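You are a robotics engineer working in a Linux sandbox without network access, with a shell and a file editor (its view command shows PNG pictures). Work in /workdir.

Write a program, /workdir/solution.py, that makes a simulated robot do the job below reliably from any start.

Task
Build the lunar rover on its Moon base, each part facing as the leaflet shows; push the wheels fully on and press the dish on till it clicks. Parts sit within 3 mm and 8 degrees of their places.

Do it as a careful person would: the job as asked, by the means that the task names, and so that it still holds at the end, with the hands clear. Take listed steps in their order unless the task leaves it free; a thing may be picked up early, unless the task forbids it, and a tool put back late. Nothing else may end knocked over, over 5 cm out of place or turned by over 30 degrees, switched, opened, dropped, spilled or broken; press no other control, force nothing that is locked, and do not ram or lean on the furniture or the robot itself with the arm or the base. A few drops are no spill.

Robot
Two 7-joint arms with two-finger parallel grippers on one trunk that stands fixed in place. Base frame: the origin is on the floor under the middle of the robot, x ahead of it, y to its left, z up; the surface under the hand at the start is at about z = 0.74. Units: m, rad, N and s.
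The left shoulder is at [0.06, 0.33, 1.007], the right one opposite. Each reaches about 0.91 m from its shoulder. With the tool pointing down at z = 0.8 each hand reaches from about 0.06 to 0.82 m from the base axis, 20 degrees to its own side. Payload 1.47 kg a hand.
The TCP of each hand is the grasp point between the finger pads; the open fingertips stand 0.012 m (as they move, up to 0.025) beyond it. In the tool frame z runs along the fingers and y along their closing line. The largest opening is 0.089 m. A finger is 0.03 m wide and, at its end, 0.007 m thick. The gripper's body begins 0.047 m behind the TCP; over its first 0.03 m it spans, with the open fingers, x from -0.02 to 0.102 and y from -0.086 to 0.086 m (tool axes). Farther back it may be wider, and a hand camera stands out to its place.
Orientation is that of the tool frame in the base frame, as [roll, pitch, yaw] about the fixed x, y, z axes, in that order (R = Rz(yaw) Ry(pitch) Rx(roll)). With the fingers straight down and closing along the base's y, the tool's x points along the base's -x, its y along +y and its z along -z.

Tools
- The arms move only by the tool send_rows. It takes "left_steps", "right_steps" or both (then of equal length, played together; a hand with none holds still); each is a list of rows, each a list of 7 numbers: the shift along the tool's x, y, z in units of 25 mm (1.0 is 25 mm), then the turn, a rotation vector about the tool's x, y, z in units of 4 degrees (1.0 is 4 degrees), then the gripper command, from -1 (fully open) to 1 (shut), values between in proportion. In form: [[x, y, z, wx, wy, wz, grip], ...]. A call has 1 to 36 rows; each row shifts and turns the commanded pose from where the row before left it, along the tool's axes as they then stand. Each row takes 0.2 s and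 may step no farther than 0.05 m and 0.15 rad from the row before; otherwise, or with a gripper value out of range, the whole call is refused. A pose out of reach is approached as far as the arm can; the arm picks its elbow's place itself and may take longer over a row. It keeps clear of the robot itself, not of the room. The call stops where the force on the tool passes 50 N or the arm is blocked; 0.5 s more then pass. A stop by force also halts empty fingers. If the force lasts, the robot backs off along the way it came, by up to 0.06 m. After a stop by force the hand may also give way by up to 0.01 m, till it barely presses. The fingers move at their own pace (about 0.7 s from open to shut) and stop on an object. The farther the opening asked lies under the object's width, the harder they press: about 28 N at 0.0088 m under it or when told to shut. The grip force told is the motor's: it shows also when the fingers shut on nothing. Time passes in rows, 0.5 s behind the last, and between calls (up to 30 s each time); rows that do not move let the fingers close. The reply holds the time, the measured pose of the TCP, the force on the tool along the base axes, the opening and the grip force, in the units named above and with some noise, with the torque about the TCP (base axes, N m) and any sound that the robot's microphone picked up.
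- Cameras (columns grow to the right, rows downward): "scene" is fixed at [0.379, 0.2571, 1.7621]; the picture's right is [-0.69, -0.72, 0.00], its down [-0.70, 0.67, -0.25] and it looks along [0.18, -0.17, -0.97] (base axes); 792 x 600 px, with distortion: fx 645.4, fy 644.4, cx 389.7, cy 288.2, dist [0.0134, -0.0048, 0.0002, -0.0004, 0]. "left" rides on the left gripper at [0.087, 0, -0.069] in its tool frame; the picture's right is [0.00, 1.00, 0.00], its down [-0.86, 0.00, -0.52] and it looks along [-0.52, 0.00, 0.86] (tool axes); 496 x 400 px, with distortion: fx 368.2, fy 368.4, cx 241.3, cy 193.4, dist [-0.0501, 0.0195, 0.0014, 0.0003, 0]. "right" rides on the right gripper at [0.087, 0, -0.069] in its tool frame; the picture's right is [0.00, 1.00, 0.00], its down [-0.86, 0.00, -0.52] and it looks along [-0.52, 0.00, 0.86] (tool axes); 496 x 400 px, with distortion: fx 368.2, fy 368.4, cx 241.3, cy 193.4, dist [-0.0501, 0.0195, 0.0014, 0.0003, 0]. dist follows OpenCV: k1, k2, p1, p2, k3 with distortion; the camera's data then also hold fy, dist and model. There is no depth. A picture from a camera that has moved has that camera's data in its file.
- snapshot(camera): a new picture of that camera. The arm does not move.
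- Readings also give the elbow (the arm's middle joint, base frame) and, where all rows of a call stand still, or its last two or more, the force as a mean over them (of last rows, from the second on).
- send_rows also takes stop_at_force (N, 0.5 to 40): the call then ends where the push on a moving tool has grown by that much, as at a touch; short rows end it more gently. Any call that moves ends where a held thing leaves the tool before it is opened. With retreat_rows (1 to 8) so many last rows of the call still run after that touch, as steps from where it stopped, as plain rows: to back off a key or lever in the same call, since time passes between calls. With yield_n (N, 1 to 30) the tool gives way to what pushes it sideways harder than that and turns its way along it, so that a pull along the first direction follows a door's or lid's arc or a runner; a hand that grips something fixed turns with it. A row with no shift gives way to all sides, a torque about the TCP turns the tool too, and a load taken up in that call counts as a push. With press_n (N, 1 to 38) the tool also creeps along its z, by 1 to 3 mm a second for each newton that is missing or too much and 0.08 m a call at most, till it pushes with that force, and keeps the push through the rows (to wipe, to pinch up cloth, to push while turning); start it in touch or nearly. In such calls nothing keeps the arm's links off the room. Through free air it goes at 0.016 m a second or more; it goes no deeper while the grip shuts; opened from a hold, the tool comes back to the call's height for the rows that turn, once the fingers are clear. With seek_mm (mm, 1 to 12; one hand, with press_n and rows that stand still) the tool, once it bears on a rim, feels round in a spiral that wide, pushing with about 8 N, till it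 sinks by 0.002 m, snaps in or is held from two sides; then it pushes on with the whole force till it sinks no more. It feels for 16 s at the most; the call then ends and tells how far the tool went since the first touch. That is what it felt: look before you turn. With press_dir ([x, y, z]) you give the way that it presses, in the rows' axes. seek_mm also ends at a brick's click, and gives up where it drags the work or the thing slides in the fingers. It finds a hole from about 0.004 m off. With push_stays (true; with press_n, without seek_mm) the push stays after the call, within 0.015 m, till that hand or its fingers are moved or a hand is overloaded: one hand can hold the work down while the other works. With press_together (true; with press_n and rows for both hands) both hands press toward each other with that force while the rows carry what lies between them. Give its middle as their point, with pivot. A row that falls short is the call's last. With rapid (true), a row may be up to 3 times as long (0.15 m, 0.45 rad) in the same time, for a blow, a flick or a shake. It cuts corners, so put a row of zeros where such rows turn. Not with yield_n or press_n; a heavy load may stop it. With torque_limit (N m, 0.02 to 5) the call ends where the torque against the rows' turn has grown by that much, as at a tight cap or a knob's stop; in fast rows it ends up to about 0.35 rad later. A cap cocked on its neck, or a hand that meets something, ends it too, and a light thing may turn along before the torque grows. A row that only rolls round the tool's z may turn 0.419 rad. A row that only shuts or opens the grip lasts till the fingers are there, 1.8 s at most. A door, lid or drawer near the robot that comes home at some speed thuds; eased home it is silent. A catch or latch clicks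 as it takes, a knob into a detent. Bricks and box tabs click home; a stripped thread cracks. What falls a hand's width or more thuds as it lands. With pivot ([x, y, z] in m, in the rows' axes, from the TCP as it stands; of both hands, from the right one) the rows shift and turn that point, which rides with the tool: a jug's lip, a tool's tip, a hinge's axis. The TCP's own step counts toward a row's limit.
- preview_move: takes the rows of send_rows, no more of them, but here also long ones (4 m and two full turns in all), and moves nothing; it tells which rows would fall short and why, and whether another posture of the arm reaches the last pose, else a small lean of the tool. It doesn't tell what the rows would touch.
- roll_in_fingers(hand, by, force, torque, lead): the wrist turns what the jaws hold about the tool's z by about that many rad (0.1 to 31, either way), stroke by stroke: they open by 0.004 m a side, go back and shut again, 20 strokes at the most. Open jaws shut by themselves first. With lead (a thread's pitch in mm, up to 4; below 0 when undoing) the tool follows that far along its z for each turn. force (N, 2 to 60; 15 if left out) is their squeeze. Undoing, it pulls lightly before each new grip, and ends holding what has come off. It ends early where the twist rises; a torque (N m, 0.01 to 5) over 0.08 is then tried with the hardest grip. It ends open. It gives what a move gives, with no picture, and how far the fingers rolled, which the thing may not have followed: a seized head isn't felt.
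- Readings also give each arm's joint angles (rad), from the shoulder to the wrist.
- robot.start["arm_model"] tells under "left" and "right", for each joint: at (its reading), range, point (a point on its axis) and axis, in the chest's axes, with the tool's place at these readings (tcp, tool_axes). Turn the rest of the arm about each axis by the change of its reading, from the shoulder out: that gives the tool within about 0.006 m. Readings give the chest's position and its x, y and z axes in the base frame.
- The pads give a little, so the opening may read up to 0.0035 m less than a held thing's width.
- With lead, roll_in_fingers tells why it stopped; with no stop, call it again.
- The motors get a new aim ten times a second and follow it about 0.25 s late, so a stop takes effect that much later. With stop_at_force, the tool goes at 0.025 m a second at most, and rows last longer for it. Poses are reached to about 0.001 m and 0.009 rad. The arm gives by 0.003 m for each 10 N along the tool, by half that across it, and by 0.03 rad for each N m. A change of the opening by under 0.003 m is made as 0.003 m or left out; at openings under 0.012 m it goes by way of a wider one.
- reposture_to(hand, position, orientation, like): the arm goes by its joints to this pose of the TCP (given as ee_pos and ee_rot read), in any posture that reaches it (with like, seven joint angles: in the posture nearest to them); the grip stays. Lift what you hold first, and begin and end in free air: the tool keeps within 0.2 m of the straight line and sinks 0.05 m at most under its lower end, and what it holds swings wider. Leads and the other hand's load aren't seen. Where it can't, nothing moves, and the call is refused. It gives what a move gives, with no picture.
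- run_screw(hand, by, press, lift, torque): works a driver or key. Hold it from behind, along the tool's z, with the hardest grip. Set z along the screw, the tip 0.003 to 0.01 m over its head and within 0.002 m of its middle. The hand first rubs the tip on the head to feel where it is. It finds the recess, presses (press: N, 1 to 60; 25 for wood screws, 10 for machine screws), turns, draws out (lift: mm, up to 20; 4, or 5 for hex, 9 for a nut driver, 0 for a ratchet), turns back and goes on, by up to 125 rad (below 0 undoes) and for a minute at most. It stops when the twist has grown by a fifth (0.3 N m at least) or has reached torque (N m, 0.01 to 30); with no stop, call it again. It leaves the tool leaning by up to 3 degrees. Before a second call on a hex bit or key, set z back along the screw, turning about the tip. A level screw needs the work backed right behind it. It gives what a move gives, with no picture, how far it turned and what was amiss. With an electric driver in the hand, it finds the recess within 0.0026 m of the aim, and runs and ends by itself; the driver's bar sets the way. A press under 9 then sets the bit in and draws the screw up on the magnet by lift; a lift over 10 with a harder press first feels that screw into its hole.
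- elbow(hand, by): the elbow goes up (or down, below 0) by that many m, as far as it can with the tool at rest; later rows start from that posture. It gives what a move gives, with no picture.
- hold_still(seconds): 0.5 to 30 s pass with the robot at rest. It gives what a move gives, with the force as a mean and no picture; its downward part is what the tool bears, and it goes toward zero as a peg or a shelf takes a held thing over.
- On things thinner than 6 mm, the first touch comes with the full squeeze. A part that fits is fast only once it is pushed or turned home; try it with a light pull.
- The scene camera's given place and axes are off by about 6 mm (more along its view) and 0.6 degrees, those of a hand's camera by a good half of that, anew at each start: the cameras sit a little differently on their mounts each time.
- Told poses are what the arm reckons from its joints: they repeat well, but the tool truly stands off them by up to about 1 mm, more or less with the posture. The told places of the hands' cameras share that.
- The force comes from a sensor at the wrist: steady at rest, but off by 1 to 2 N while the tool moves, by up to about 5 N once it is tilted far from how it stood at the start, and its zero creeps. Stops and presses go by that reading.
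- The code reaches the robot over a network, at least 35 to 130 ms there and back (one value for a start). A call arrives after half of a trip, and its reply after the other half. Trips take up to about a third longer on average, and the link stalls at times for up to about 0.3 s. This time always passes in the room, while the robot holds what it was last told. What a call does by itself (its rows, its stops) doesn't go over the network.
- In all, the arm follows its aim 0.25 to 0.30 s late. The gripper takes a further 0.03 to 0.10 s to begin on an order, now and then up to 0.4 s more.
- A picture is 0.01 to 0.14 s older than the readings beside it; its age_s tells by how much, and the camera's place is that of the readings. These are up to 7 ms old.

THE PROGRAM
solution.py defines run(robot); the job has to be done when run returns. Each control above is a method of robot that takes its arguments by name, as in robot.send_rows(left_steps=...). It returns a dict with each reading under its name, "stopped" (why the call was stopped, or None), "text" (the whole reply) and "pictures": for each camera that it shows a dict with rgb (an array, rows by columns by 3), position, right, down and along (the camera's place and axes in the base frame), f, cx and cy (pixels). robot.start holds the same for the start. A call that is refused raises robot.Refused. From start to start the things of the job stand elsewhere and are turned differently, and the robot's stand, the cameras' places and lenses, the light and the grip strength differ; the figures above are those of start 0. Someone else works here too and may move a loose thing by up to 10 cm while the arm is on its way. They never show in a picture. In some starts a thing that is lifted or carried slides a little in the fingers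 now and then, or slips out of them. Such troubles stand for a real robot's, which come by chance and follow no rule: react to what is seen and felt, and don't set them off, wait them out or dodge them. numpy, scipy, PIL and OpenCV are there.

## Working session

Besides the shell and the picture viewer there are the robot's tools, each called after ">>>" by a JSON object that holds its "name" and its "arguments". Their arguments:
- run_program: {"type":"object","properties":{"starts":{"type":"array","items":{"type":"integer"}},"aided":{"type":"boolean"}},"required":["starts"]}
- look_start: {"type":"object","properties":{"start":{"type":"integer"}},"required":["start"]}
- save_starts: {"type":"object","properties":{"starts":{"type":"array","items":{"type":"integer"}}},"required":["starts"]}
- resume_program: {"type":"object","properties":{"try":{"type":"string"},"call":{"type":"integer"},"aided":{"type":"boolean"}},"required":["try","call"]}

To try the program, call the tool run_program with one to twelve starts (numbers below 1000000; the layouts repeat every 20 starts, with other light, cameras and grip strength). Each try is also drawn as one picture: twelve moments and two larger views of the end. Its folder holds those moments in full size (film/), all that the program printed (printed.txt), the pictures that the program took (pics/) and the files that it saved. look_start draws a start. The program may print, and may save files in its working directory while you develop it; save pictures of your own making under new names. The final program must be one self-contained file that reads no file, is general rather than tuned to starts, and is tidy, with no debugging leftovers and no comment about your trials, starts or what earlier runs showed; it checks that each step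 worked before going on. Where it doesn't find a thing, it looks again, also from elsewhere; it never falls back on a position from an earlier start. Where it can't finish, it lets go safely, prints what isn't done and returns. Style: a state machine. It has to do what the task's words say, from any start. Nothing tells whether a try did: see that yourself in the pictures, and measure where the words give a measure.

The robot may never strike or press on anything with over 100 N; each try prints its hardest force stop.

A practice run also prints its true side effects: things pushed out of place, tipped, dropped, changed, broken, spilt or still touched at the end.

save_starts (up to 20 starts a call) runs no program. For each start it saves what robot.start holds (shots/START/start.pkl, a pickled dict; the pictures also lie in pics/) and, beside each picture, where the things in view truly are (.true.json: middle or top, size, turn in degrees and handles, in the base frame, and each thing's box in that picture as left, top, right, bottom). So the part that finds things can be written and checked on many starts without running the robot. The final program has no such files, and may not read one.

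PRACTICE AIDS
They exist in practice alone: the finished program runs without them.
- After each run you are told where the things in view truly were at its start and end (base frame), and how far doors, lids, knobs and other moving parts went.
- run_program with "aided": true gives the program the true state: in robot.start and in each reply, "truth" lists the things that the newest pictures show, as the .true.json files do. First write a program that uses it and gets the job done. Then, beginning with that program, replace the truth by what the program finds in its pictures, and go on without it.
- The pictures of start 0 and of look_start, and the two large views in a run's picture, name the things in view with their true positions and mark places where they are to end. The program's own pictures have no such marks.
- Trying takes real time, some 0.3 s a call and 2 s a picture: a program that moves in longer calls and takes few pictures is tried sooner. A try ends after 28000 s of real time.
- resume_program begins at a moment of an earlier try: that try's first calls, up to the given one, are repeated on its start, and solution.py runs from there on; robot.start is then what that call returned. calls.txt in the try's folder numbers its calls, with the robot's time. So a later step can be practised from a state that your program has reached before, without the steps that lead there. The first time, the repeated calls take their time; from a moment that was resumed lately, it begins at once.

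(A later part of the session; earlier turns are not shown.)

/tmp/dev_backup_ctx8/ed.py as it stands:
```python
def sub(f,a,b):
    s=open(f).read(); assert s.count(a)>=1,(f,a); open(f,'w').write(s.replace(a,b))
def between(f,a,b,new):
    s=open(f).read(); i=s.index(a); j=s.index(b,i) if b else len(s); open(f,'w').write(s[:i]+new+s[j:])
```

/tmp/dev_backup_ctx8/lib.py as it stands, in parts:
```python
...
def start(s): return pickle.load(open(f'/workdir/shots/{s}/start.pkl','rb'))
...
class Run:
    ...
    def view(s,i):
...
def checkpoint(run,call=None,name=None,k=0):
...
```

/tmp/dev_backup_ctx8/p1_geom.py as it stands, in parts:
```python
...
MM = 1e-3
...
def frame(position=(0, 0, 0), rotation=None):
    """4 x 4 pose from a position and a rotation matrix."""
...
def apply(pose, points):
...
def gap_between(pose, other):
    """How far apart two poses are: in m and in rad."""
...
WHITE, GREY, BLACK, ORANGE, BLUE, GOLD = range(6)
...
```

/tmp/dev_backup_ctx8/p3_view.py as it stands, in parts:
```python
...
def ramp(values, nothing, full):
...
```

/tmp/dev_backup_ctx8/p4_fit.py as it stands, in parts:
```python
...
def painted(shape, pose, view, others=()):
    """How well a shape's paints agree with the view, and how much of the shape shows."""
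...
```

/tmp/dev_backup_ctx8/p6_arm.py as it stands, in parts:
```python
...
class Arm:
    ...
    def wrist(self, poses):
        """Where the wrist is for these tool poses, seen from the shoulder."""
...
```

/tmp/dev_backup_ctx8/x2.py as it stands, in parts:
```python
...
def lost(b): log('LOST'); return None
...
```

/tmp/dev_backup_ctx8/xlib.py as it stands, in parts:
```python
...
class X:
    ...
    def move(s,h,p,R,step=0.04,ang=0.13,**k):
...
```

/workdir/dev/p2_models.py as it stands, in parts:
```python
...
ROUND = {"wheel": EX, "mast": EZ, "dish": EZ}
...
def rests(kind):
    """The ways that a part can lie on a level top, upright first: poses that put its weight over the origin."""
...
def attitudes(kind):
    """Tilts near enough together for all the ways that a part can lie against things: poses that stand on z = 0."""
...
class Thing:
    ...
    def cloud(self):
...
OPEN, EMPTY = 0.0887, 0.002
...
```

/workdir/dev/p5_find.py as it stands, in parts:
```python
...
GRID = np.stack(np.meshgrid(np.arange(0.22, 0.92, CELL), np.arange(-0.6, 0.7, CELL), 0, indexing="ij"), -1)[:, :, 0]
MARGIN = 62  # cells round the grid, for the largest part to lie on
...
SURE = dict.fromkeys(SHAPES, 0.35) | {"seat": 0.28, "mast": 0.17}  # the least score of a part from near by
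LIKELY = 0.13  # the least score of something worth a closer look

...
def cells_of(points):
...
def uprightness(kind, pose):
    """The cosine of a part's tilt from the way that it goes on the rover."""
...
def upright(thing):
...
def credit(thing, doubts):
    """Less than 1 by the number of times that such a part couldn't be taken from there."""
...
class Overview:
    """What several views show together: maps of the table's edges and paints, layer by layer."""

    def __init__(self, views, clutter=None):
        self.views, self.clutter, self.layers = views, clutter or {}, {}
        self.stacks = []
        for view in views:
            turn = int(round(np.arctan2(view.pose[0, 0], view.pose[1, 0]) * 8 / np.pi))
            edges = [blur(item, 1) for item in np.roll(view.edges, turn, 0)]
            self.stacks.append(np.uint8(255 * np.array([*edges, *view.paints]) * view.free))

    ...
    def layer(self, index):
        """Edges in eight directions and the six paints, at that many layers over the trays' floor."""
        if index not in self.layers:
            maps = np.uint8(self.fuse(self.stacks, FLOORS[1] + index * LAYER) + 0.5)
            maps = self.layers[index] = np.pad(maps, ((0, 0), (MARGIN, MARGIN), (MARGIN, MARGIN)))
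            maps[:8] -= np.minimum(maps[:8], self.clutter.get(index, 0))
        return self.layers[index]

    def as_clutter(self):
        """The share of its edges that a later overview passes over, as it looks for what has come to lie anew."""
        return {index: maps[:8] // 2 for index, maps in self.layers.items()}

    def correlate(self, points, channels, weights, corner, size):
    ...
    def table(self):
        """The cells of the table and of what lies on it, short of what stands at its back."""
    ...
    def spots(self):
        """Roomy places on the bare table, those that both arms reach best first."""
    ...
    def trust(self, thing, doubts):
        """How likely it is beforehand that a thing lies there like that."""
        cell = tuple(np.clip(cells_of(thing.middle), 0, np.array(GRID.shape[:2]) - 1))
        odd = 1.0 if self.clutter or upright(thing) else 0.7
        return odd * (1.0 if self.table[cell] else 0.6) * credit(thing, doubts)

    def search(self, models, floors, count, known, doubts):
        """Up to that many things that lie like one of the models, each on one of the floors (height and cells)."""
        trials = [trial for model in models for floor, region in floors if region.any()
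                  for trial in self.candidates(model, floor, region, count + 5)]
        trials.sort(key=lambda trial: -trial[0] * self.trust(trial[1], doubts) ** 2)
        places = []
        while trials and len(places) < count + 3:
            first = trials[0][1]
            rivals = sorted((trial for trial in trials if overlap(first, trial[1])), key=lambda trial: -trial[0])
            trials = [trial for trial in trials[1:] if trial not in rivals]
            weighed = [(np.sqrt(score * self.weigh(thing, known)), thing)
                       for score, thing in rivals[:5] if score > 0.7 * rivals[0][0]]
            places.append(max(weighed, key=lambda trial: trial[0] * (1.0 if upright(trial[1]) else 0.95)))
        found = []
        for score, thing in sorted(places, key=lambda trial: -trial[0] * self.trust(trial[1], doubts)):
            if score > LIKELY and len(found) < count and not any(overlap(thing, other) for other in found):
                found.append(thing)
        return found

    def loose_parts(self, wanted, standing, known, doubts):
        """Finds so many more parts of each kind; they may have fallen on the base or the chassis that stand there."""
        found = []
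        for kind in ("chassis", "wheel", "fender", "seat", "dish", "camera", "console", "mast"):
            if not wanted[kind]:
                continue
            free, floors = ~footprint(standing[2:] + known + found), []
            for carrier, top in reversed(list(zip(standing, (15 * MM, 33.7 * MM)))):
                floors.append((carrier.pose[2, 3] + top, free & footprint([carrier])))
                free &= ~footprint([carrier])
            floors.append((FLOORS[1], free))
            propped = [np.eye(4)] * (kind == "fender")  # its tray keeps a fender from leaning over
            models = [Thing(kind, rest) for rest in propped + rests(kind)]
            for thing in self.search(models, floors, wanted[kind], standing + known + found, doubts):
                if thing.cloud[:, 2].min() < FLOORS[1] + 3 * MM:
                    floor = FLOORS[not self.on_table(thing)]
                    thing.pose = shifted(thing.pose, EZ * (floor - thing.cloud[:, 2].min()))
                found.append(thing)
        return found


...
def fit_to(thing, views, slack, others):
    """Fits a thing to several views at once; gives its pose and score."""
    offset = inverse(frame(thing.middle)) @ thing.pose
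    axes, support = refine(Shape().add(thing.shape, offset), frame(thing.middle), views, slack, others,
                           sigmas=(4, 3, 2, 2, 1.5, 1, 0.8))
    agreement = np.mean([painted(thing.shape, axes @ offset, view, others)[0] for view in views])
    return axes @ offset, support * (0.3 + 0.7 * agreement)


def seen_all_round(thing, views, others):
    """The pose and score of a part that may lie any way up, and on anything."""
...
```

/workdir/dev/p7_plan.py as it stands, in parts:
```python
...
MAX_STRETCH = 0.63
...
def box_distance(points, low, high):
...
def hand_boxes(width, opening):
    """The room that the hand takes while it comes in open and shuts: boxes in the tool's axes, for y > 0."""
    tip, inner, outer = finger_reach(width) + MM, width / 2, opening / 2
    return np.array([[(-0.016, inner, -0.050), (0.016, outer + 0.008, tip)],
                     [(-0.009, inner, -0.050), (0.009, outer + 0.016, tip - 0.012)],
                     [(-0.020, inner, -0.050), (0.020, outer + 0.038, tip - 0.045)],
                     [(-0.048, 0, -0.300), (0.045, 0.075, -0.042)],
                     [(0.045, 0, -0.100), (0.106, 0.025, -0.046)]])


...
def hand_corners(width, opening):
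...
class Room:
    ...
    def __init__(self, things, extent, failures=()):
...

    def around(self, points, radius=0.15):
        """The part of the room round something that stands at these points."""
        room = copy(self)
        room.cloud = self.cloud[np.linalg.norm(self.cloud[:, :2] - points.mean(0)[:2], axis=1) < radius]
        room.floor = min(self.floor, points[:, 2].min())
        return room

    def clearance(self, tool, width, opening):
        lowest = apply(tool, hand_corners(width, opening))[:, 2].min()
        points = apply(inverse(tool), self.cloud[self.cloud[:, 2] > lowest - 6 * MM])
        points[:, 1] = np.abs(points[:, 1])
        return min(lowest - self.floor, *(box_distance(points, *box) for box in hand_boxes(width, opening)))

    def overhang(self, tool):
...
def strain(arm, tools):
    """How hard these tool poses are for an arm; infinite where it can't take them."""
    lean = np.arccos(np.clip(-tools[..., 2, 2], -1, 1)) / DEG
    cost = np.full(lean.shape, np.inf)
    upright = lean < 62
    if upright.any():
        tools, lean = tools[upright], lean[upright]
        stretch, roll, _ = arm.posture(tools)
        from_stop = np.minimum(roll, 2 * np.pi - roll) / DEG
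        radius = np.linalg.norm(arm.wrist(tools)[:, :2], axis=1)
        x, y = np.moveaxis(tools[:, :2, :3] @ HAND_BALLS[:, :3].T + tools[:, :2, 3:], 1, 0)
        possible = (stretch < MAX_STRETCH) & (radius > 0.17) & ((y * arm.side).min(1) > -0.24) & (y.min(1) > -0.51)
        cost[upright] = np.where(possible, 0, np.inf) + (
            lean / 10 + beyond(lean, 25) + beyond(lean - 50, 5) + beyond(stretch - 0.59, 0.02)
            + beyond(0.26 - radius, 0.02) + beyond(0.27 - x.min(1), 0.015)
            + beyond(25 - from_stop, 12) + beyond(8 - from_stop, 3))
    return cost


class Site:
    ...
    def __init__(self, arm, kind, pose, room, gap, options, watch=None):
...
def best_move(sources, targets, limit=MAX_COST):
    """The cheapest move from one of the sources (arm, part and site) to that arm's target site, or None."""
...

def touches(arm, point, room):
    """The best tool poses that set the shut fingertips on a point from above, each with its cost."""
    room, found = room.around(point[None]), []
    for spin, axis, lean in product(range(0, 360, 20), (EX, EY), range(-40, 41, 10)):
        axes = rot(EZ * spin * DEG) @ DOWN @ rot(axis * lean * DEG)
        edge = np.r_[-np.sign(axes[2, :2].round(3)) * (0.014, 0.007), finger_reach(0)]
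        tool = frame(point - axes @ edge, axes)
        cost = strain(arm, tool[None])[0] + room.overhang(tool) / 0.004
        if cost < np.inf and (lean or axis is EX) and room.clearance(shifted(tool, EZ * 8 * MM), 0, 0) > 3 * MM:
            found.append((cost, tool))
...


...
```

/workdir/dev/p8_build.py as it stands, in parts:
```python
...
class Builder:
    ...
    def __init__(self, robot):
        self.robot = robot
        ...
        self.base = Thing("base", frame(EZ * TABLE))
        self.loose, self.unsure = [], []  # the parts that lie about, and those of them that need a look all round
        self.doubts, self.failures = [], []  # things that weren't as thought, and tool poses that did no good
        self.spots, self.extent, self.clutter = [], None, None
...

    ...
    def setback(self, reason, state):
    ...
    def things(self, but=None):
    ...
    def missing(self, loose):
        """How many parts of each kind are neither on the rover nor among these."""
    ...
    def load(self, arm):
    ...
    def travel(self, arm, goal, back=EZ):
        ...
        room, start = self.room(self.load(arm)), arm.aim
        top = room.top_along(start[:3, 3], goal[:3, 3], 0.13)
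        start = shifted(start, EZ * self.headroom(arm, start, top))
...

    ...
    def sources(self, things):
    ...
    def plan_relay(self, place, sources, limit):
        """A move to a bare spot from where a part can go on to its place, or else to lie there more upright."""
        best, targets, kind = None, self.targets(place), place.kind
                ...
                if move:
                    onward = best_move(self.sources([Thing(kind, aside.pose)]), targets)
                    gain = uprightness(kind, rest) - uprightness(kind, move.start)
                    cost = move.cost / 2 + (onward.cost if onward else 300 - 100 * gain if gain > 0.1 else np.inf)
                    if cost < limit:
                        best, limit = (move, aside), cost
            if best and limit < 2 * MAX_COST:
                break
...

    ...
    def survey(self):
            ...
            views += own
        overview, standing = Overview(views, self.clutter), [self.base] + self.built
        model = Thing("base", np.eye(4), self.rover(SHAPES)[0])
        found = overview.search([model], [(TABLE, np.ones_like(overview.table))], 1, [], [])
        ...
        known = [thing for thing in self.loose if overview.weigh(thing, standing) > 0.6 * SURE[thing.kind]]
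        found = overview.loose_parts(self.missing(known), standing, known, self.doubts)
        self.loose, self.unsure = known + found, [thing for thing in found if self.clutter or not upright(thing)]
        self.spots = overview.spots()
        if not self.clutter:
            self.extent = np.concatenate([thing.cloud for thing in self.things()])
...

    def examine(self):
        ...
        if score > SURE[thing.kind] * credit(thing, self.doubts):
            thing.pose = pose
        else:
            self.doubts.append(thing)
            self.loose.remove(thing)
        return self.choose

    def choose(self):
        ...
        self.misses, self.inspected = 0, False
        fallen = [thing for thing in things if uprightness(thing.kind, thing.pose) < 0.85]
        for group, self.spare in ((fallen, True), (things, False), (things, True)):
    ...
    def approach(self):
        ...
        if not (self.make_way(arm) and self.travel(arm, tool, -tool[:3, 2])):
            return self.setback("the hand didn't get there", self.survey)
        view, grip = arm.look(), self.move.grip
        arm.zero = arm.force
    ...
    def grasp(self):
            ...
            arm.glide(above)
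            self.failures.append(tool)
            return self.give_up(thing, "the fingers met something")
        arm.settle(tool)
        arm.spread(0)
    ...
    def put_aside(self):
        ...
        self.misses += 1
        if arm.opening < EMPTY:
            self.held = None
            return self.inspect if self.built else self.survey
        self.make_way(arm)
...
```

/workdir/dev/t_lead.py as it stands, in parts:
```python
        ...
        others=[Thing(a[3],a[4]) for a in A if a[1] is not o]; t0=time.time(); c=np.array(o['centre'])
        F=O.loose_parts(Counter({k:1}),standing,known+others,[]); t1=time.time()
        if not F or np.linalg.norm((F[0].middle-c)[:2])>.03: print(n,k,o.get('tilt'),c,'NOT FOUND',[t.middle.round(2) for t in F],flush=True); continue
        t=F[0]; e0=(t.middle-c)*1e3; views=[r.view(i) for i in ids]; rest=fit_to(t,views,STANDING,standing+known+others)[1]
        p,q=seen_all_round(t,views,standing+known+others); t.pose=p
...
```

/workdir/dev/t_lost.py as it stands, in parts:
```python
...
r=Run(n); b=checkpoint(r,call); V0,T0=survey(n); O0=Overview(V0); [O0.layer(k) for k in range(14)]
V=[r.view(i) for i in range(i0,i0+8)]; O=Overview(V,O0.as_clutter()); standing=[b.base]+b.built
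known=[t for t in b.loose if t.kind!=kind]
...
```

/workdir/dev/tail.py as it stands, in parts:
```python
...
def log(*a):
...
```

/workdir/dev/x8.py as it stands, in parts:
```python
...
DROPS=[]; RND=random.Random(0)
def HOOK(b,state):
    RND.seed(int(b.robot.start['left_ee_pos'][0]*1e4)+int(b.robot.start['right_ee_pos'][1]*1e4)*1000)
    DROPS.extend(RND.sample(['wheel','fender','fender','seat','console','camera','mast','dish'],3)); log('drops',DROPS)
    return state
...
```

View /workdir/pics/m.png

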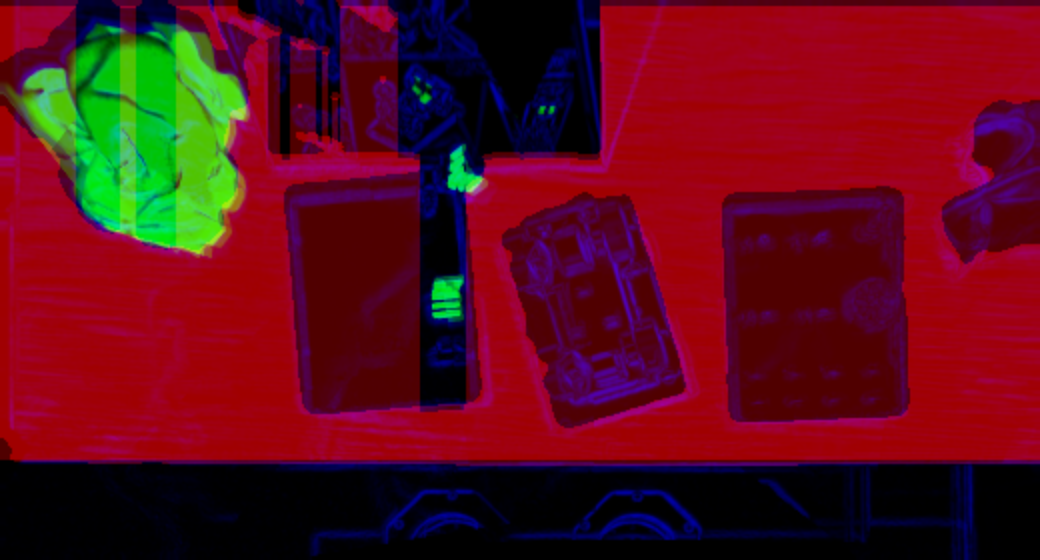

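```bash
cd /workdir/dev && cat > t_exam.py <<'P'
from lib import *
for n in sys.argv[1:]:
    r=Run(n); ck=pickle.load(open(r.dir+'/ck.pkl','rb')); calls=sorted(ck)
    clock={int(l.split()[0]):float(l.split()[1]) for l in open(r.dir+'/calls.txt') if l.split()[0].isdigit()}
    for c,nx in zip(calls,calls[1:]):
        if ck[c][0]!='examine': continue
        b=checkpoint(r,c); t=b.unsure[-1]; ids=[i for i,v in enumerate(r.log['views']) if clock[c]<v['clock']<=clock[nx]+.01]
        if not ids: continue
        V=[r.view(i) for i in ids]; others=b.things(t); p,q=seen_all_round(t,V,others); t.pose=p
        ag=[painted(t.shape,p,v,others) for v in V]
        d=min([np.linalg.norm(np.array(o['centre'])-t.middle) for v in V for o in v.truth if t.kind in o['name']],default=1)
        print(n[-3:],c,t.kind,ids,(t.middle*1e3).round(),'TRUE ' if d<.006 else 'false','%.0f'%(d*1e3),'score %.2f'%q,'agree',[round(a[0],2) for a in ag],'shown',[round(a[1],2) for a in ag],flush=True)
P
(timeout 575 python3 t_exam.py 022_start314 022_start311 022_start312 > /tmp/la.txt 2>&1 & timeout 575 python3 t_exam.py 022_start313 022_start316 022_start310 > /tmp/lb.txt 2>&1; wait); cat /tmp/la.txt /tmp/lb.txt
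```

```text
314 365 fender [47, 48, 49] [ 505. -216.  758.] TRUE  1 score 0.59 agree [0.94, 0.93, 0.98] shown [np.float64(1.0), np.float64(1.0), np.float64(1.0)]
314 626 camera [82, 83, 84] [577. -29. 781.] false 219 score 0.36 agree [0.0, 1.0, 0.75] shown [np.float64(0.0), np.float64(0.02), np.float64(0.07)]
314 644 seat [85, 86, 87] [694. 555. 769.] false 434 score 0.10 agree [0.81, 0.83, 0.86] shown [np.float64(1.0), np.float64(1.0), np.float64(1.0)]
314 755 camera [101, 102, 103] [676. 165. 763.] TRUE  1 score 0.55 agree [0.79, 0.63, 0.85] shown [np.float64(1.0), np.float64(1.0), np.float64(1.0)]
314 776 seat [104, 105, 106] [499. -31. 810.] TRUE  3 score 0.51 agree [0.82, 0.99, 0.92] shown [np.float64(0.22), np.float64(0.53), np.float64(0.12)]
314 855 seat [115, 116, 117] [442. -80. 767.] false 88 score 0.21 agree [0.51, 0.77, 0.58] shown [np.float64(0.38), np.float64(0.07), np.float64(0.26)]
314 927 seat [126, 127, 128] [451. -67. 784.] false 67 score 0.31 agree [0.68, 0.7, 0.58] shown [np.float64(0.4), np.float64(0.27), np.float64(0.42)]
314 1000 seat [137, 138, 139] [518. -70. 770.] false 61 score 0.41 agree [0.89, 0.94, 0.78] shown [np.float64(0.32), np.float64(0.4), np.float64(0.36)]
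314 1072 seat [148, 149, 150] [447. -70. 781.] false 73 score 0.28 agree [0.55, 0.46, 0.59] shown [np.float64(0.19), np.float64(0.03), np.float64(0.4)]
314 1198 seat [167, 168, 169] [570. -90. 763.] false 104 score 0.17 agree [0.67, 0.83, 0.62] shown [np.float64(0.61), np.float64(0.33), np.float64(1.0)]
314 1324 seat [186, 187, 188] [732. 549. 779.] false 429 score 0.33 agree [0.72, 0.69, 0.68] shown [np.float64(1.0), np.float64(1.0), np.float64(1.0)]
314 1402 seat [198, 199, 200] [668. 453. 771.] false 334 score 0.14 agree [0.86, 0.93, 0.9] shown [np.float64(1.0), np.float64(1.0), np.float64(1.0)]
311 376 fender [47, 48, 49] [ 493. -131.  758.] TRUE  1 score 0.62 agree [0.98, 0.93, 0.9] shown [np.float64(1.0), np.float64(1.0), np.float64(1.0)]
312 640 camera [82, 83, 84] [605. 276. 763.] TRUE  1 score 0.52 agree [0.87, 0.88, 0.81] shown [np.float64(1.0), np.float64(1.0), np.float64(1.0)]
312 899 mast [114, 115, 116] [ 652. -246.  753.] TRUE  1 score 0.48 agree [0.83, 0.82, 0.73] shown [np.float64(1.0), np.float64(1.0), np.float64(1.0)]
312 1103 dish [138, 139, 140] [ 577. -212.  760.] TRUE  1 score 0.58 agree [0.72, 0.73, 0.74] shown [np.float64(1.0), np.float64(1.0), np.float64(1.0)]
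313 190 wheel [27, 28, 29] [508. -66. 759.] TRUE  1 score 0.75 agree [0.98, 0.99, 0.92] shown [np.float64(1.0), np.float64(1.0), np.float64(1.0)]
313 551 fender [66, 67, 68] [ 500. -156.  758.] TRUE  1 score 0.73 agree [0.96, 0.97, 0.83] shown [np.float64(1.0), np.float64(1.0), np.float64(1.0)]
313 667 fender [82, 83, 84] [700.  -6. 760.] TRUE  3 score 0.70 agree [0.99, 0.98, 0.98] shown [np.float64(1.0), np.float64(1.0), np.float64(1.0)]
313 976 seat [121, 122, 123] [642. 144. 757.] TRUE  1 score 0.41 agree [0.73, 0.69, 0.72] shown [np.float64(1.0), np.float64(1.0), np.float64(1.0)]
316 376 fender [47, 48, 49] [ 532. -235.  753.] TRUE  3 score 0.63 agree [0.96, 0.98, 0.99] shown [np.float64(1.0), np.float64(1.0), np.float64(0.99)]
316 558 fender [74, 75, 76] [ 528. -237.  753.] TRUE  2 score 0.64 agree [0.96, 0.98, 0.97] shown [np.float64(1.0), np.float64(1.0), np.float64(1.0)]
316 637 fender [86, 87, 88] [ 526. -238.  753.] TRUE  2 score 0.63 agree [0.95, 0.97, 0.97] shown [np.float64(1.0), np.float64(1.0), np.float64(1.0)]
316 909 camera [121, 122, 123] [550.  90. 759.] TRUE  1 score 0.49 agree [0.81, 0.74, 0.81] shown [np.float64(1.0), np.float64(1.0), np.float64(1.0)]
316 1111 dish [146, 147, 148] [ 462. -291.  759.] TRUE  3 score 0.50 agree [0.7, 0.58, 0.7] shown [np.float64(1.0), np.float64(1.0), np.float64(1.0)]
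310 193 wheel [27, 28, 29] [ 355. -139.  755.] TRUE  2 score 0.78 agree [0.9, 0.94, 0.93] shown [np.float64(1.0), np.float64(1.0), np.float64(1.0)]
310 273 wheel [39, 40, 41] [ 355. -138.  755.] TRUE  1 score 0.75 agree [0.91, 0.94, 0.94] shown [np.float64(1.0), np.float64(1.0), np.float64(1.0)]
310 748 seat [98, 99, 100] [431. 224. 760.] TRUE  1 score 0.50 agree [0.83, 0.77, 0.87] shown [np.float64(1.0), np.float64(1.0), np.float64(1.0)]
310 768 seat [101, 102, 103] [485. 214. 766.] TRUE  1 score 0.49 agree [0.75, 0.72, 0.71] shown [np.float64(1.0), np.float64(1.0), np.float64(1.0)]
310 1100 dish [141, 142, 143] [ 534. -324.  759.] TRUE  2 score 0.65 agree [0.91, 0.88, 0.87] shown [np.float64(1.0), np.float64(1.0), np.float64(1.0)]
310 1311 dish [169, 170, 171] [ 629. -174.  759.] TRUE  2 score 0.49 agree [0.63, 0.7, 0.8] shown [np.float64(1.0), np.float64(1.0), np.float64(1.0)]
310 1425 dish [184, 185, 186] [ 629. -174.  758.] TRUE  1 score 0.62 agree [0.68, 0.78, 0.78] shown [np.float64(1.0), np.float64(1.0), np.float64(1.0)]
310 1558 dish [199, 200, 201] [330. 131. 756.] TRUE  1 score 0.61 agree [0.76, 0.82, 0.8] shown [np.float64(1.0), np.float64(1.0), np.float64(1.0)]
310 1663 dish [214, 215, 216] [329. 130. 756.] TRUE  1 score 0.59 agree [0.8, 0.78, 0.77] shown [np.float64(1.0), np.float64(1.0), np.float64(1.0)]
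310 1770 dish [229, 230, 231] [330. 130. 756.] TRUE  1 score 0.62 agree [0.77, 0.8, 0.8] shown [np.float64(1.0), np.float64(1.0), np.float64(1.0)]
310 1876 dish [244, 245, 246] [331. 130. 756.] TRUE  1 score 0.61 agree [0.76, 0.81, 0.78] shown [np.float64(1.0), np.float64(1.0), np.float64(1.0)]
310 1982 dish [259, 260, 261] [331. 130. 756.] TRUE  1 score 0.59 agree [0.76, 0.82, 0.8] shown [np.float64(1.0), np.float64(1.0), np.float64(1.0)]
310 2083 dish [274, 275, 276] [330. 129. 756.] TRUE  1 score 0.61 agree [0.77, 0.81, 0.82] shown [np.float64(1.0), np.float64(1.0), np.float64(1.0)]
310 2188 dish [289, 290, 291] [329. 127. 756.] TRUE  1 score 0.63 agree [0.81, 0.82, 0.79] shown [np.float64(1.0), np.float64(1.0), np.float64(1.0)]
```

```bash
cd /workdir/runs; for s in 310 312 313 314 316; do echo == $s; grep -A200 "DROPPED" 022_start$s/dev.txt | awk '/DROPPED/{p=1} p&&/DROPPED|APPROACH|SETBACK|SET_DOWN|RELEASE|force|SHORT|REFUSED|thud/{ if($0!~/stop_at_force.: 2.5/) print} /RELEASE/{p=0}' | cut -c1-170 | head -32; done
```

```text
== 310
DROPPED wheel at [ 0.38  -0.133  0.854]
!! SETBACK the way was cut short
#210 t0 r282 APPROACH wheel right [ 355. -139.  755.] cost 19.0 w53 lean 35/40 roll 85/279
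   #217 t298 r 20 {'stop_at_force': 4} [0.3578, -0.1464, 0.774] F [0.3, 0.0, 0.1] o 0.0641 stopped in row 20 (right hand): force 
!! SETBACK the fingers met something
#290 t0 r386 APPROACH wheel right [ 355. -138.  755.] cost 27.0 w53 lean 44/30 roll 96/280
#313 t432 r434 SET_DOWN wheel 
#325 t0 r457 APPROACH wheel right [ 588. -102.  766.] cost 2.0 w53 lean 0/0 roll 113/113
#357 t498 r509 RELEASE wheel off [-1.1 -0.9  0.1] [-0.   0.1  0.2]
DROPPED seat at [0.417 0.171 0.839]
!! SETBACK the way was cut short
#783 t0 r1156 APPROACH seat left [423. 203. 760.] cost 30.0 w33 lean 59/30 roll 54/62
#810 t1127 r1206 RELEASE seat off [ 1.  -0.8  1. ] [ 0.1 -0.  -0.3]
DROPPED dish at [ 0.448 -0.275  0.874]
!! SETBACK the way was cut short
#1116 t0 r1606 APPROACH dish right [ 539. -331.  773.] cost 35.9 w54 lean 38/53 roll 75/277
#1139 t1552 r1639 SET_DOWN dish 
#1208 t0 r1720 APPROACH dish right [ 620. -160.  753.] cost 13.1 w12 lean 47/10 roll 60/258
#1215 t0 r1727 APPROACH dish right [ 623. -162.  744.] cost 10.5 w12 lean 36/10 roll 63/258
!! SETBACK its place isn't where it was
#1240 t1674 r1755 SET_DOWN dish 
#1329 t0 r1839 APPROACH dish right [ 623. -163.  748.] cost 11.0 w12 lean 38/10 roll 63/258
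!! SETBACK its place isn't where it was
#1355 t1828 r1880 SET_DOWN dish 
#1443 t0 r1964 APPROACH dish right [ 624. -163.  747.] cost 10.5 w12 lean 36/10 roll 63/259
!! SETBACK its place isn't where it was
#1467 t1980 r1995 SET_DOWN dish 
!! SETBACK no table felt under it
#1486 t2008 r2021 SET_DOWN dish 
#1578 t0 r2112 APPROACH dish left [330. 131. 740.] cost 3.1 w12 lean 1/0 roll 177/198
!! SETBACK its place isn't where it was
#1599 t2155 r2145 SET_DOWN dish 
== 312
DROPPED camera at [0.65  0.172 0.854]
!! SETBACK the way was cut short
#660 t0 r1100 APPROACH camera left [606. 272. 781.] cost 34.2 w18 lean 40/62 roll 260/90
#680 t941 r1131 SET_DOWN camera 
#690 t0 r1145 APPROACH camera left [640. 113. 749.] cost 3.2 w15 lean 2/2 roll 113/138
#712 t988 r1171 SET_DOWN camera 
#723 t0 r1182 APPROACH camera right [430. -57. 749.] cost 15.4 w15 lean 38/40 roll 105/278
#752 t1051 r1220 SET_DOWN camera 
#763 t0 r1231 APPROACH camera right [ 470. -110.  740.] cost 1.5 w15 lean 0/0 roll 119/62
#792 t1103 r1277 RELEASE camera off [ 0.1 -0.4  0.8] [-0.2 -0.1  0.4]
DROPPED mast at [ 0.615 -0.225  0.85 ]
!! SETBACK the way was cut short
#916 t0 r1409 APPROACH mast right [ 631. -221.  754.] cost 39.1 w12 lean 32/60 roll 227/95
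#940 t1300 r1446 SET_DOWN mast 
#951 t0 r1457 APPROACH mast left [429. -80. 740.] cost 1.6 w12 lean 0/0 roll 167/33
#989 t1366 r1510 RELEASE mast off [ 0.3 -0.5  0.3] [ 0.  -0.3 -0.2]
DROPPED dish at [ 0.575 -0.203  0.874]
!! SETBACK the way was cut short
#1119 t0 r1644 APPROACH dish right [ 577. -212.  744.] cost 3.0 w12 lean 0/0 roll 270/106
#1148 t1578 r1687 RELEASE dish off [-0.1 -0.1  1. ] [-0.1 -0.2  0.3]
== 313
DROPPED wheel at [0.514 0.003 0.854]
!! SETBACK the way was cut short
#207 t0 r312 APPROACH wheel left [508. -66. 759.] cost 19.4 w53 lean 28/40 roll 150/274
#236 t340 r369 SET_DOWN wheel 
#249 t0 r394 APPROACH wheel left [ 444. -190.  771.] cost 2.0 w53 lean 0/0 roll 324/122
#298 t420 r470 RELEASE wheel off [0.8 0.8 0.8] [ 0.2  0.3 -0.2]
DROPPED fender at [ 0.554 -0.076  0.832]
!! SETBACK the way was cut short
#568 t0 r901 APPROACH fender right [ 505. -168.  772.] cost 24.4 w22 lean 50/40 roll 65/283
#589 t820 r950 SET_DOWN fender 
#599 t0 r965 APPROACH fender left [700. -18. 773.] cost 15.2 w22 lean 30/37 roll 107/196
   #615 t857 l 16 {'stop_at_force': 4} [0.6998, 0.0247, 0.7977] F [-1.1, 0.9, -0.4] o 0.0319 stopped in row 15 (left hand): force 
!! SETBACK the fingers met something
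#685 t0 r1060 APPROACH fender left [700. -20. 773.] cost 18.2 w22 lean 30/37 roll 289/205
#719 t994 r1101 SET_DOWN fender 
#729 t0 r1111 APPROACH fender right [ 631. -129.  744.] cost 5.4 w40 lean 0/0 roll 18/23
#764 t1050 r1152 RELEASE fender off [ 0.1 -0.3  0.9] [ 0.1 -0.   0.2]
DROPPED seat at [0.562 0.16  0.839]
!! SETBACK the way was cut short
#996 t0 r1440 APPROACH seat left [646. 166. 757.] cost 2.5 w33 lean 0/0 roll 96/296
#1016 t1402 r1482 SET_DOWN seat 
#1026 t0 r1492 APPROACH seat left [434. 144. 757.] cost 23.6 w6 lean 30/60 roll 272/112
#1053 t1450 r1526 RELEASE seat off [-0.2  0.2  2.4] [ 0.1  0.  -0.2]
== 314
DROPPED fender at [ 0.517 -0.182  0.832]
!! SETBACK the way was cut short
#381 t0 r631 APPROACH fender right [ 524. -216.  757.] cost 19.7 w56 lean 24/20 roll 199/279
#413 t582 r690 RELEASE fender off [ 0.8 -0.9  0.1] [-0.3 -0.1  0.2]
DROPPED seat at [0.588 0.103 0.839]
!! SETBACK the way was cut short
#668 t0 r1075 APPROACH seat left [541. 141. 744.] cost 0.0 w6 lean 0/0 roll 296/147
#700 t972 r1134 RELEASE seat off [ 0.1 -0.1  0.8] [-0.1  0.1 -0. ]
== 316
DROPPED fender at [ 0.518 -0.186  0.833]
!! SETBACK the way was cut short
#392 t0 r641 APPROACH fender right [ 578. -230.  744.] cost 7.1 w40 lean 0/0 roll 8/20
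#419 t590 r694 RELEASE fender off [-0.5  0.1  0.5] [-0.1  0.1  0.1]
DROPPED camera at [0.55  0.079 0.854]
!! SETBACK the way was cut short
#930 t0 r1394 APPROACH camera left [554.  89. 740.] cost 1.5 w15 lean 0/0 roll 190/231
#960 t1312 r1452 RELEASE camera off [0.3 0.7 0.6] [ 0.1  0.  -0.1]
DROPPED dish at [ 0.474 -0.277  0.874]
!! SETBACK the way was cut short
#1127 t0 r1631 APPROACH dish right [ 473. -295.  747.] cost 10.9 w12 lean 14/30 roll 32/292
#1154 t1574 r1676 RELEASE dish off [ 0.3 -0.5  1.2] [ 0.  -0.1 -0.2]
```

```bash
cd /workdir/dev && python3 - <<'P'
from ed import *
sub('p7_plan.py','''                     [(0.045, 0, -0.100), (0.106, 0.025, -0.046)]])''','''                     [(0.045, 0, -0.300), (0.106, 0.025, -0.046)]])''')
sub('p7_plan.py','''    def around(self, points, radius=0.15):''','''    def around(self, points, radius=0.33):''')
sub('p7_plan.py','''        lowest = apply(tool, hand_corners(width, opening))[:, 2].min()
        points = apply(inverse(tool), self.cloud[self.cloud[:, 2] > lowest - 6 * MM])
        points[:, 1] = np.abs(points[:, 1])
        return min(lowest - self.floor, *(box_distance(points, *box) for box in hand_boxes(width, opening)))
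''','''        corners = apply(tool, hand_corners(width, opening))
        low, high = corners.min(0), corners.max(0)
        points = self.cloud[self.cloud[:, 2] > low[2] - 6 * MM]
        points = apply(inverse(tool), points[np.all((points > low - 6 * MM) & (points < high + 6 * MM), axis=1)])
        points[:, 1] = np.abs(points[:, 1])
        return min(low[2] - self.floor, *(box_distance(points, *box) for box in hand_boxes(width, opening)))
''')
sub('p7_plan.py','''        possible = (stretch < MAX_STRETCH) & (radius > 0.17) & ((y * arm.side).min(1) > -0.24) & (y.min(1) > -0.51)
''','''        backed = tools.copy()  # where a leaning hand comes in from
        backed[:, :2, 3] += 0.1 * tools[:, :2, 2] / tools[:, 2:3, 2]
        possible = ((np.maximum(stretch, np.linalg.norm(arm.wrist(backed), axis=1)) < MAX_STRETCH) & (radius > 0.17)
                    & ((y * arm.side).min(1) > -0.24) & (y.min(1) > -0.51))
''')
sub('p8_build.py','goal[:3, 3], 0.13)','goal[:3, 3], 0.2)')
sub('p8_build.py','''            return self.setback("the hand didn't get there", self.survey)
''','''            self.failures.append(tool)
            return self.setback("the hand didn't get there", self.survey)
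''')
# ---- search priors
sub('p5_find.py','''    def __init__(self, views, clutter=None):
        self.views, self.clutter, self.layers = views, clutter or {}, {}
''','''    def __init__(self, views, clutter=None, lost=()):
        self.views, self.clutter, self.lost, self.layers = views, clutter or {}, lost, {}
''')
sub('p5_find.py','''            maps = self.layers[index] = np.pad(maps, ((0, 0), (MARGIN, MARGIN), (MARGIN, MARGIN)))
            maps[:8] -= np.minimum(maps[:8], self.clutter.get(index, 0))
''','''            maps = np.pad(maps, ((0, 0), (MARGIN, MARGIN), (MARGIN, MARGIN)))
            self.layers[index] = maps - np.minimum(maps, self.clutter.get(index, 0))
''')
sub('p5_find.py','''        """The share of its edges that a later overview passes over, as it looks for what has come to lie anew."""
        return {index: maps[:8] // 2 for index, maps in self.layers.items()}
''','''        """What a later overview passes over as it looks for things that lie anew: half of the edges and colours."""
        counted = ~np.isin(np.arange(14), 8 + np.array([WHITE, GREY, BLACK]))
        return {index: maps // 2 * counted[:, None, None] for index, maps in self.layers.items()}
''')
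between('p5_find.py','''        cell = tuple(np.clip(cells_of(thing.middle)''','''    def search(''','''        gaps = [np.linalg.norm((thing.middle - lost.middle)[:2]) for lost in self.lost if lost.kind == thing.kind]
        if gaps:
            return (0.5 + 0.5 * np.exp(-(min(gaps) / 0.25) ** 2)) * credit(thing, doubts)
        cell = tuple(np.clip(cells_of(thing.middle), 0, np.array(GRID.shape[:2]) - 1))
        return (1.0 if upright(thing) else 0.7) * (1.0 if self.table[cell] else 0.6) * credit(thing, doubts)

''')
sub('p5_find.py','''    agreement = np.mean([painted(thing.shape, axes @ offset, view, others)[0] for view in views])
    return axes @ offset, support * (0.3 + 0.7 * agreement)
''','''    agreement, shown = np.mean([painted(thing.shape, axes @ offset, view, others) for view in views], 0)
    return axes @ offset, support * (0.3 + 0.7 * agreement) * ramp(shown, 0, 0.8)
''')
sub('p8_build.py','''        overview, standing = Overview(views, self.clutter), [self.base] + self.built
''','''        overview, standing = Overview(views, self.clutter), [self.base] + self.built
''')
sub('p8_build.py','''        found = overview.loose_parts(self.missing(known), standing, known, self.doubts)
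''','''        overview.lost = [thing for thing in self.met if thing not in known + standing]
        found = overview.loose_parts(self.missing(known), standing, known, self.doubts)
''')
sub('p5_find.py','''    def __init__(self, views, clutter=None, lost=()):
        self.views, self.clutter, self.lost, self.layers = views, clutter or {}, lost, {}
''','''    def __init__(self, views, clutter=None):
        self.views, self.clutter, self.layers = views, clutter or {}, {}
        self.lost = []  # parts that are sought, where they were last seen
''')
sub('p8_build.py','''        self.spots = overview.spots()
''','''        self.met += [thing for thing in found if thing not in self.unsure]
        self.spots = overview.spots()
''')
sub('p8_build.py','''            thing.pose = pose
        else:
            self.doubts.append(thing)
''','''            thing.pose = pose
            self.met.append(thing)
        else:
            self.doubts.append(thing)
''')
sub('p8_build.py','''        self.loose, self.unsure = [], []  # the parts that lie about, and those of them that need a look all round
''','''        self.met = []  # all parts that have been seen
        self.loose, self.unsure = [], []  # those that lie about, and those that need a look all round
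''')
sub('p8_build.py','''        if arm.opening < EMPTY:
            self.held = None
''','''        if arm.opening < EMPTY:
            self.move.thing.pose, self.held = arm.tool @ self.held, None
''')
sub('t_lost.py','standing=[b.base]+b.built','standing=[b.base]+b.built; O.lost=[Thing(kind,frame(eval(sys.argv[6])))]')
sub('t_lead.py',"        F=O.loose_parts","        O.lost=[Thing(k,frame(c+(.08,.06,0)))]; F=O.loose_parts")
sub('t_lead.py',"        t=F[0]; e0","        if os.environ.get('FAST'): continue\n        t=F[0]; e0")
P
python3 t_lost.py 022_start314 74 626 seat "(0.708,0.121,0.765)" "(.588,.07,.83)" | cut -c1-110; (FAST=1 timeout 575 python3 t_lead.py 301 302 303 > /tmp/la.txt 2>&1 & FAST=1 timeout 575 python3 t_lead.py 304 308 > /tmp/lb.txt 2>&1; wait); cat /tmp/la.txt /tmp/lb.txt
```

```text
0 0.162 trust 0.92 [578. -35. 806.] up -0.0 weigh 0.12 paint [0.38, 0.37] 
1 0.157 trust 0.92 [680. 120. 763.] up 0.3 weigh 0.21 paint [0.5, 0.49] 
2 0.161 trust 0.88 [705. 125. 761.] up 0.0 weigh 0.26 paint [0.75, 0.67] TRUE
3 0.143 trust 0.91 [688. 120. 766.] up 1.0 weigh 0.22 paint [0.56, 0.55] 
4 0.137 trust 0.91 [685. 127. 761.] up -0.0 weigh 0.15 paint [0.28, 0.3] 
5 0.132 trust 0.92 [680. 125. 763.] up 0.3 weigh 0.19 paint [0.55, 0.53] 
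6 0.144 trust 0.88 [708. 127. 761.] up -0.0 weigh 0.28 paint [0.73, 0.67] TRUE
7 0.137 trust 0.90 [695. 120. 766.] up 1.0 weigh 0.25 paint [0.64, 0.61] TRUE
8 0.128 trust 0.93 [525. 145. 761.] up -0.0 weigh 0.16 paint [0.33, 0.36] 
9 0.128 trust 0.92 [598. -30. 806.] up -0.0 weigh 0.12 paint [0.28, 0.24] 
10 0.119 trust 0.94 [533. 140. 766.] up 1.0 weigh 0.31 paint [0.6, 0.6] 
11 0.124 trust 0.92 [680. 122. 761.] up -0.0 weigh 0.15 paint [0.37, 0.28] 
12 0.125 trust 0.91 [693. 117. 766.] up 1.0 weigh 0.18 paint [0.41, 0.38] TRUE
13 0.120 trust 0.92 [680. 122. 761.] up -0.0 weigh 0.19 paint [0.57, 0.57] 
14 0.128 trust 0.88 [710. 125. 752.] up -0.7 weigh 0.23 paint [0.58, 0.56] TRUE
18 0.120 trust 0.88 [703. 127. 761.] up -0.0 weigh 0.23 paint [0.81, 0.72] TRUE
21 0.115 trust 0.89 [705. 120. 752.] up -0.7 weigh 0.22 paint [0.63, 0.64] TRUE
22 0.118 trust 0.87 [710. 130. 761.] up -0.0 weigh 0.21 paint [0.57, 0.51] TRUE
32 0.104 trust 0.89 [700. 127. 761.] up -0.0 weigh 0.17 paint [0.55, 0.53] TRUE
36 0.101 trust 0.89 [700. 122. 761.] up -0.0 weigh 0.20 paint [0.41, 0.4] TRUE
38 0.099 trust 0.90 [690. 127. 761.] up -0.0 weigh 0.18 paint [0.5, 0.44] TRUE
41 0.095 trust 0.91 [690. 117. 752.] up -0.7 weigh 0.13 paint [0.34, 0.35] TRUE
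42 0.098 trust 0.89 [700. 125. 761.] up -0.0 weigh 0.18 paint [0.64, 0.58] TRUE
47 0.096 trust 0.89 [703. 122. 761.] up -0.0 weigh 0.19 paint [0.58, 0.51] TRUE
302 dish 115 [ 0.475 -0.158  0.769] NOT FOUND []
```

```bash
cd /workdir/dev && python3 - <<'P'
from ed import *
sub('p5_find.py','''            models = [Thing(kind, rest) for rest in propped + rests(kind)]
''','''            tumbled = attitudes(kind) if self.clutter and kind in ROUND else []
            models = [Thing(kind, rest) for rest in propped + rests(kind) + tumbled]
''')
sub('p5_find.py','''        found = []
        for score, thing in sorted(places, key=lambda trial: -trial[0] * self.trust(trial[1], doubts)):
            if score > LIKELY and''','''        found, least = [], LIKELY / 2 if self.clutter else LIKELY
        for score, thing in sorted(places, key=lambda trial: -trial[0] * self.trust(trial[1], doubts)):
            if score > least and''')
P
(FAST=1 timeout 575 python3 t_lead.py 301 302 303 > /tmp/la.txt 2>&1 & (FAST=1 timeout 575 python3 t_lead.py 304 308; python3 t_graph.py wheel fender seat console camera mast dish | grep -v '^[0-9]*s$' | cut -c1-130) > /tmp/lb.txt 2>&1; wait); cat /tmp/la.txt /tmp/lb.txt; grep -n "SETBACK\|^#" /workdir/runs/021_start300/dev.txt | head -20
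```

```text
wheel 4320 grips
0 [-0.0, -0.0, -1.0]   place 8/8( 2) |    .    8/8(25)
1 [-1.0, 0.0, 0.0]     place 8/8(29) | 8/8(25)    .   
fender 6162 grips
0 [0.4, -0.0, -0.9]    place 8/8( 9) |    .    8/8(12) 8/8(12)    -       -       -    8/8(14)    -   
1 [0.0, -0.6, -0.8]    place 8/8(12) | 8/8(11)    .    8/8(11)    -       -       -       -       -   
2 [-0.0, 0.6, -0.8]    place 8/8(11) | 8/8(11) 8/8(11)    .       -       -       -       -       -   
3 [-0.8, -0.6, 0.0]    place 6/8(41) |    -       -       -       .    7/8(23) 8/8(14)    -       -   
4 [-0.8, 0.6, 0.0]     place 5/8(38) |    -       -       -    7/8(23)    .    8/8(14)    -       -   
5 [-1.0, 0.0, 0.0]     place 8/8(25) |    -       -       -    8/8(14) 8/8(14)    .       -    7/8(23)
6 [1.0, -0.0, 0.0]     place 6/8(28) | 8/8(14)    -       -       -       -       -       .    7/8(20)
7 [-0.0, -0.0, 1.0]    place    -    |    -       -       -       -       -    7/8(23) 8/8(20)    .   
seat 10742 grips
0 [0.0, -0.0, -1.0]    place 8/8( 0) |    .    8/8(14) 7/8(23) 8/8(18) 8/8(17)    -   
1 [0.0, -1.0, -0.3]    place 8/8(14) | 8/8(14)    .       -       -       -    8/8(13)
2 [-0.0, 1.0, -0.0]    place    -    | 7/8(22)    -       .       -       -       -   
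3 [1.0, -0.0, 0.0]     place 7/8(23) | 7/8(18)    -       -       .       -       -   
4 [-1.0, 0.0, 0.0]     place 5/8(23) | 7/8(17)    -       -       -       .       -   
5 [0.0, -0.7, 0.7]     place    -    |    -    8/8(13)    -       -       -       .   
console 12616 grips
0 [0.0, -0.0, -1.0]    place 8/8( 1) |    .    7/8(24) 7/8(18) 7/8(18) 7/8(24)    -   
1 [0.0, -1.0, -0.0]    place 5/8(31) | 7/8(24)    .       -       -       -    5/8(23)
2 [1.0, -0.0, 0.0]     place 7/8(19) | 7/8(19)    -       .       -       -    7/8(20)
3 [-1.0, 0.0, 0.0]     place 7/8(22) | 7/8(19)    -       -       .       -    7/8(20)
4 [-0.0, 1.0, -0.0]    place    -    | 7/8(24)    -       -       -       .    5/8(23)
5 [-0.0, -0.0, 1.0]    place    -    |    -    7/8(25) 7/8(21) 7/8(21) 7/8(25)    .   
camera 8600 grips
0 [0.0, -0.0, -1.0]    place 8/8( 5) |    .    8/8(10) 8/8(13) 8/8(13) 8/8(15) 6/8(25) 5/8(25)    -   
1 [0.0, -0.9, -0.4]    place 8/8(13) | 8/8(10)    .    8/8( 3) 8/8( 3)    -       -       -       -   
2 [-0.3, -0.9, -0.3]   place 8/8(19) | 8/8(13) 8/8( 3)    .    8/8( 5)    -       -       -       -   
3 [0.3, -0.9, -0.3]    place 7/8(19) | 8/8(13) 8/8( 3) 8/8( 5)    .       -       -       -       -   
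4 [-0.0, 1.0, -0.2]    place    -    | 8/8(15)    -       -       -       .       -       -    4/8(35)
5 [-1.0, 0.0, 0.0]     place    -    | 7/8(26)    -       -       -       -       .       -    6/8(26)
6 [1.0, -0.0, 0.0]     place    -    | 7/8(27)    -       -       -       -       -       .    6/8(26)
7 [-0.0, -0.0, 1.0]    place    -    |    -       -       -       -    5/8(34) 7/8(26) 7/8(26)    .   
mast 2802 grips
0 [0.0, -0.0, -1.0]    place 8/8( 5) |    .    8/8(26)    -   
1 [1.0, -0.0, 0.0]     place 7/8(34) | 7/8(26)    .    8/8(24)
2 [-0.0, -0.0, 1.0]    place    -    |    -    8/8(24)    .   
dish 1540 grips
0 [0.0, -0.0, -1.0]    place 8/8( 6) |    .    8/8(10)    -       -   
1 [0.7, -0.0, -0.7]    place 8/8(11) | 8/8(10)    .       -       -   
2 [0.5, 0.0, 0.9]      place    -    |    -       -       .    8/8(10)
3 [-0.0, -0.0, 1.0]    place    -    |    -       -    8/8(10)    .   
9:!! SETBACK the way was cut short
21:!! SETBACK no table felt under it
27:!! SETBACK not where it was
32:!! SETBACK not where it was
37:!! SETBACK not where it was
42:!! SETBACK not where it was
45:!! SETBACK no way to bring it
50:!! SETBACK not where it was
55:!! SETBACK not where it was
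58:!! SETBACK no way to bring it
63:!! SETBACK not where it was
```

```bash
cd /workdir/dev && python3 - <<'P'
from ed import *
between('p8_build.py','''                    onward = best_move(self.sources([Thing(kind, aside.pose)]), targets)''','''                    if cost < limit:
                        best, limit = (move, aside), cost''','''                    onward = best_move(self.sources([Thing(kind, aside.pose)]), targets)
                    cost = move.cost / 2 + (onward.cost if onward else detour(move))
''')
sub('p8_build.py','''"""A move to a bare spot from where a part can go on to its place, or else to lie there more upright."""''','''"""A move to a bare spot from where a part can go on to its place, or else to lie there more handily."""''')
sub('p7_plan.py','''def touches(''','''def detour(move):
    """The cost of a move after which a part still can't go on: a fallen part may be righted, or turned round."""
    before, after = (uprightness(move.thing.kind, pose) for pose in (move.start, move.end))
    if before > FALLEN or after < before - 0.1:
        return np.inf
    return 400 - 100 * (after - before) - 5 * gap_between(move.start, move.end)[1]


def touches(''')
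sub('p5_find.py','''LIKELY = 0.13''','''FALLEN = 0.85  # the uprightness under which a part has fallen over
LIKELY = 0.13''')
sub('p8_build.py','thing.pose) < 0.85]','thing.pose) < FALLEN]')
sub('x8.py',"; log('drops',DROPS)","\n    if b.robot.start['right_ee_pos'][0]>0 and RND.random()<.6: DROPS[1:]=['chassis']\n    log('drops',DROPS)")
P
(python3 t_plan3.py 020_start245 020_start247 020_start249 > /tmp/la.txt 2>&1 & python3 t_plan3.py 019_start225 019_start227 019_start229 > /tmp/lb.txt 2>&1; wait); cat /tmp/la.txt /tmp/lb.txt; ./build.sh tail.py x8.py
```

```text
245 cha:l2 whe:l4 whe:l4 whe:l5 whe:r2 fen:l12 fen:r6 fen>(525,-0):r7[1s] fen:l13 fen>(495,0):r9[1s] fen:l8 sea:l0 sea:l0 con:l1 cam>(510,1):l2[1s] cam:l10 mas:r16 dis:r20 press 37s
247 cha:l5 whe:l4 whe:l3 whe:r2 whe:r2 fen:l9 fen:r7 fen:r5 fen>(495,-10):r5[1s] fen:l12 sea:l0 sea:l0 con:l1 cam>(479,0):l1[1s] cam:l10 mas:r8 dis:r10 press 40s
249 cha:l0 whe:l6 whe:r9 whe:r2 whe:r2 fen:r6 fen:r5 fen>(495,-0):r5[1s] fen:l17 fen>(495,-0):r5[1s] fen:l8 sea:l3 sea:l1 con:l1 cam:l1 mas:r6 dis:r7 press 38s
225 cha:l2 whe:l4 whe:l4 whe:l5 whe:r2 fen:l13 fen:r6 fen>(495,0):r7[1s] fen:l13 fen>(495,0):r9[1s] fen:l8 sea:l0 sea:l0 con:l1 cam>(510,1):l2[1s] cam:l10 mas:r16 dis:r20 press 34s
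227 cha:l6 whe:l4 whe:l3 whe:r2 whe:r2 fen:l14 fen:r13 fen:r7 fen:r5 sea:l0 sea:l0 con:l1 cam>(480,1):l1[1s] cam:l10 mas:r7 dis:r10 press 39s
229 cha:l0 whe:l6 whe:r9 whe:r2 whe:r2 fen:r6 fen:r5 fen>(495,-0):r5[1s] fen:l17 fen>(495,-0):r5[1s] fen:l8 sea:l3 sea:l1 con:l1 cam:l1 mas:r6 dis:r7 press 45s
2321 ../solution.py
```

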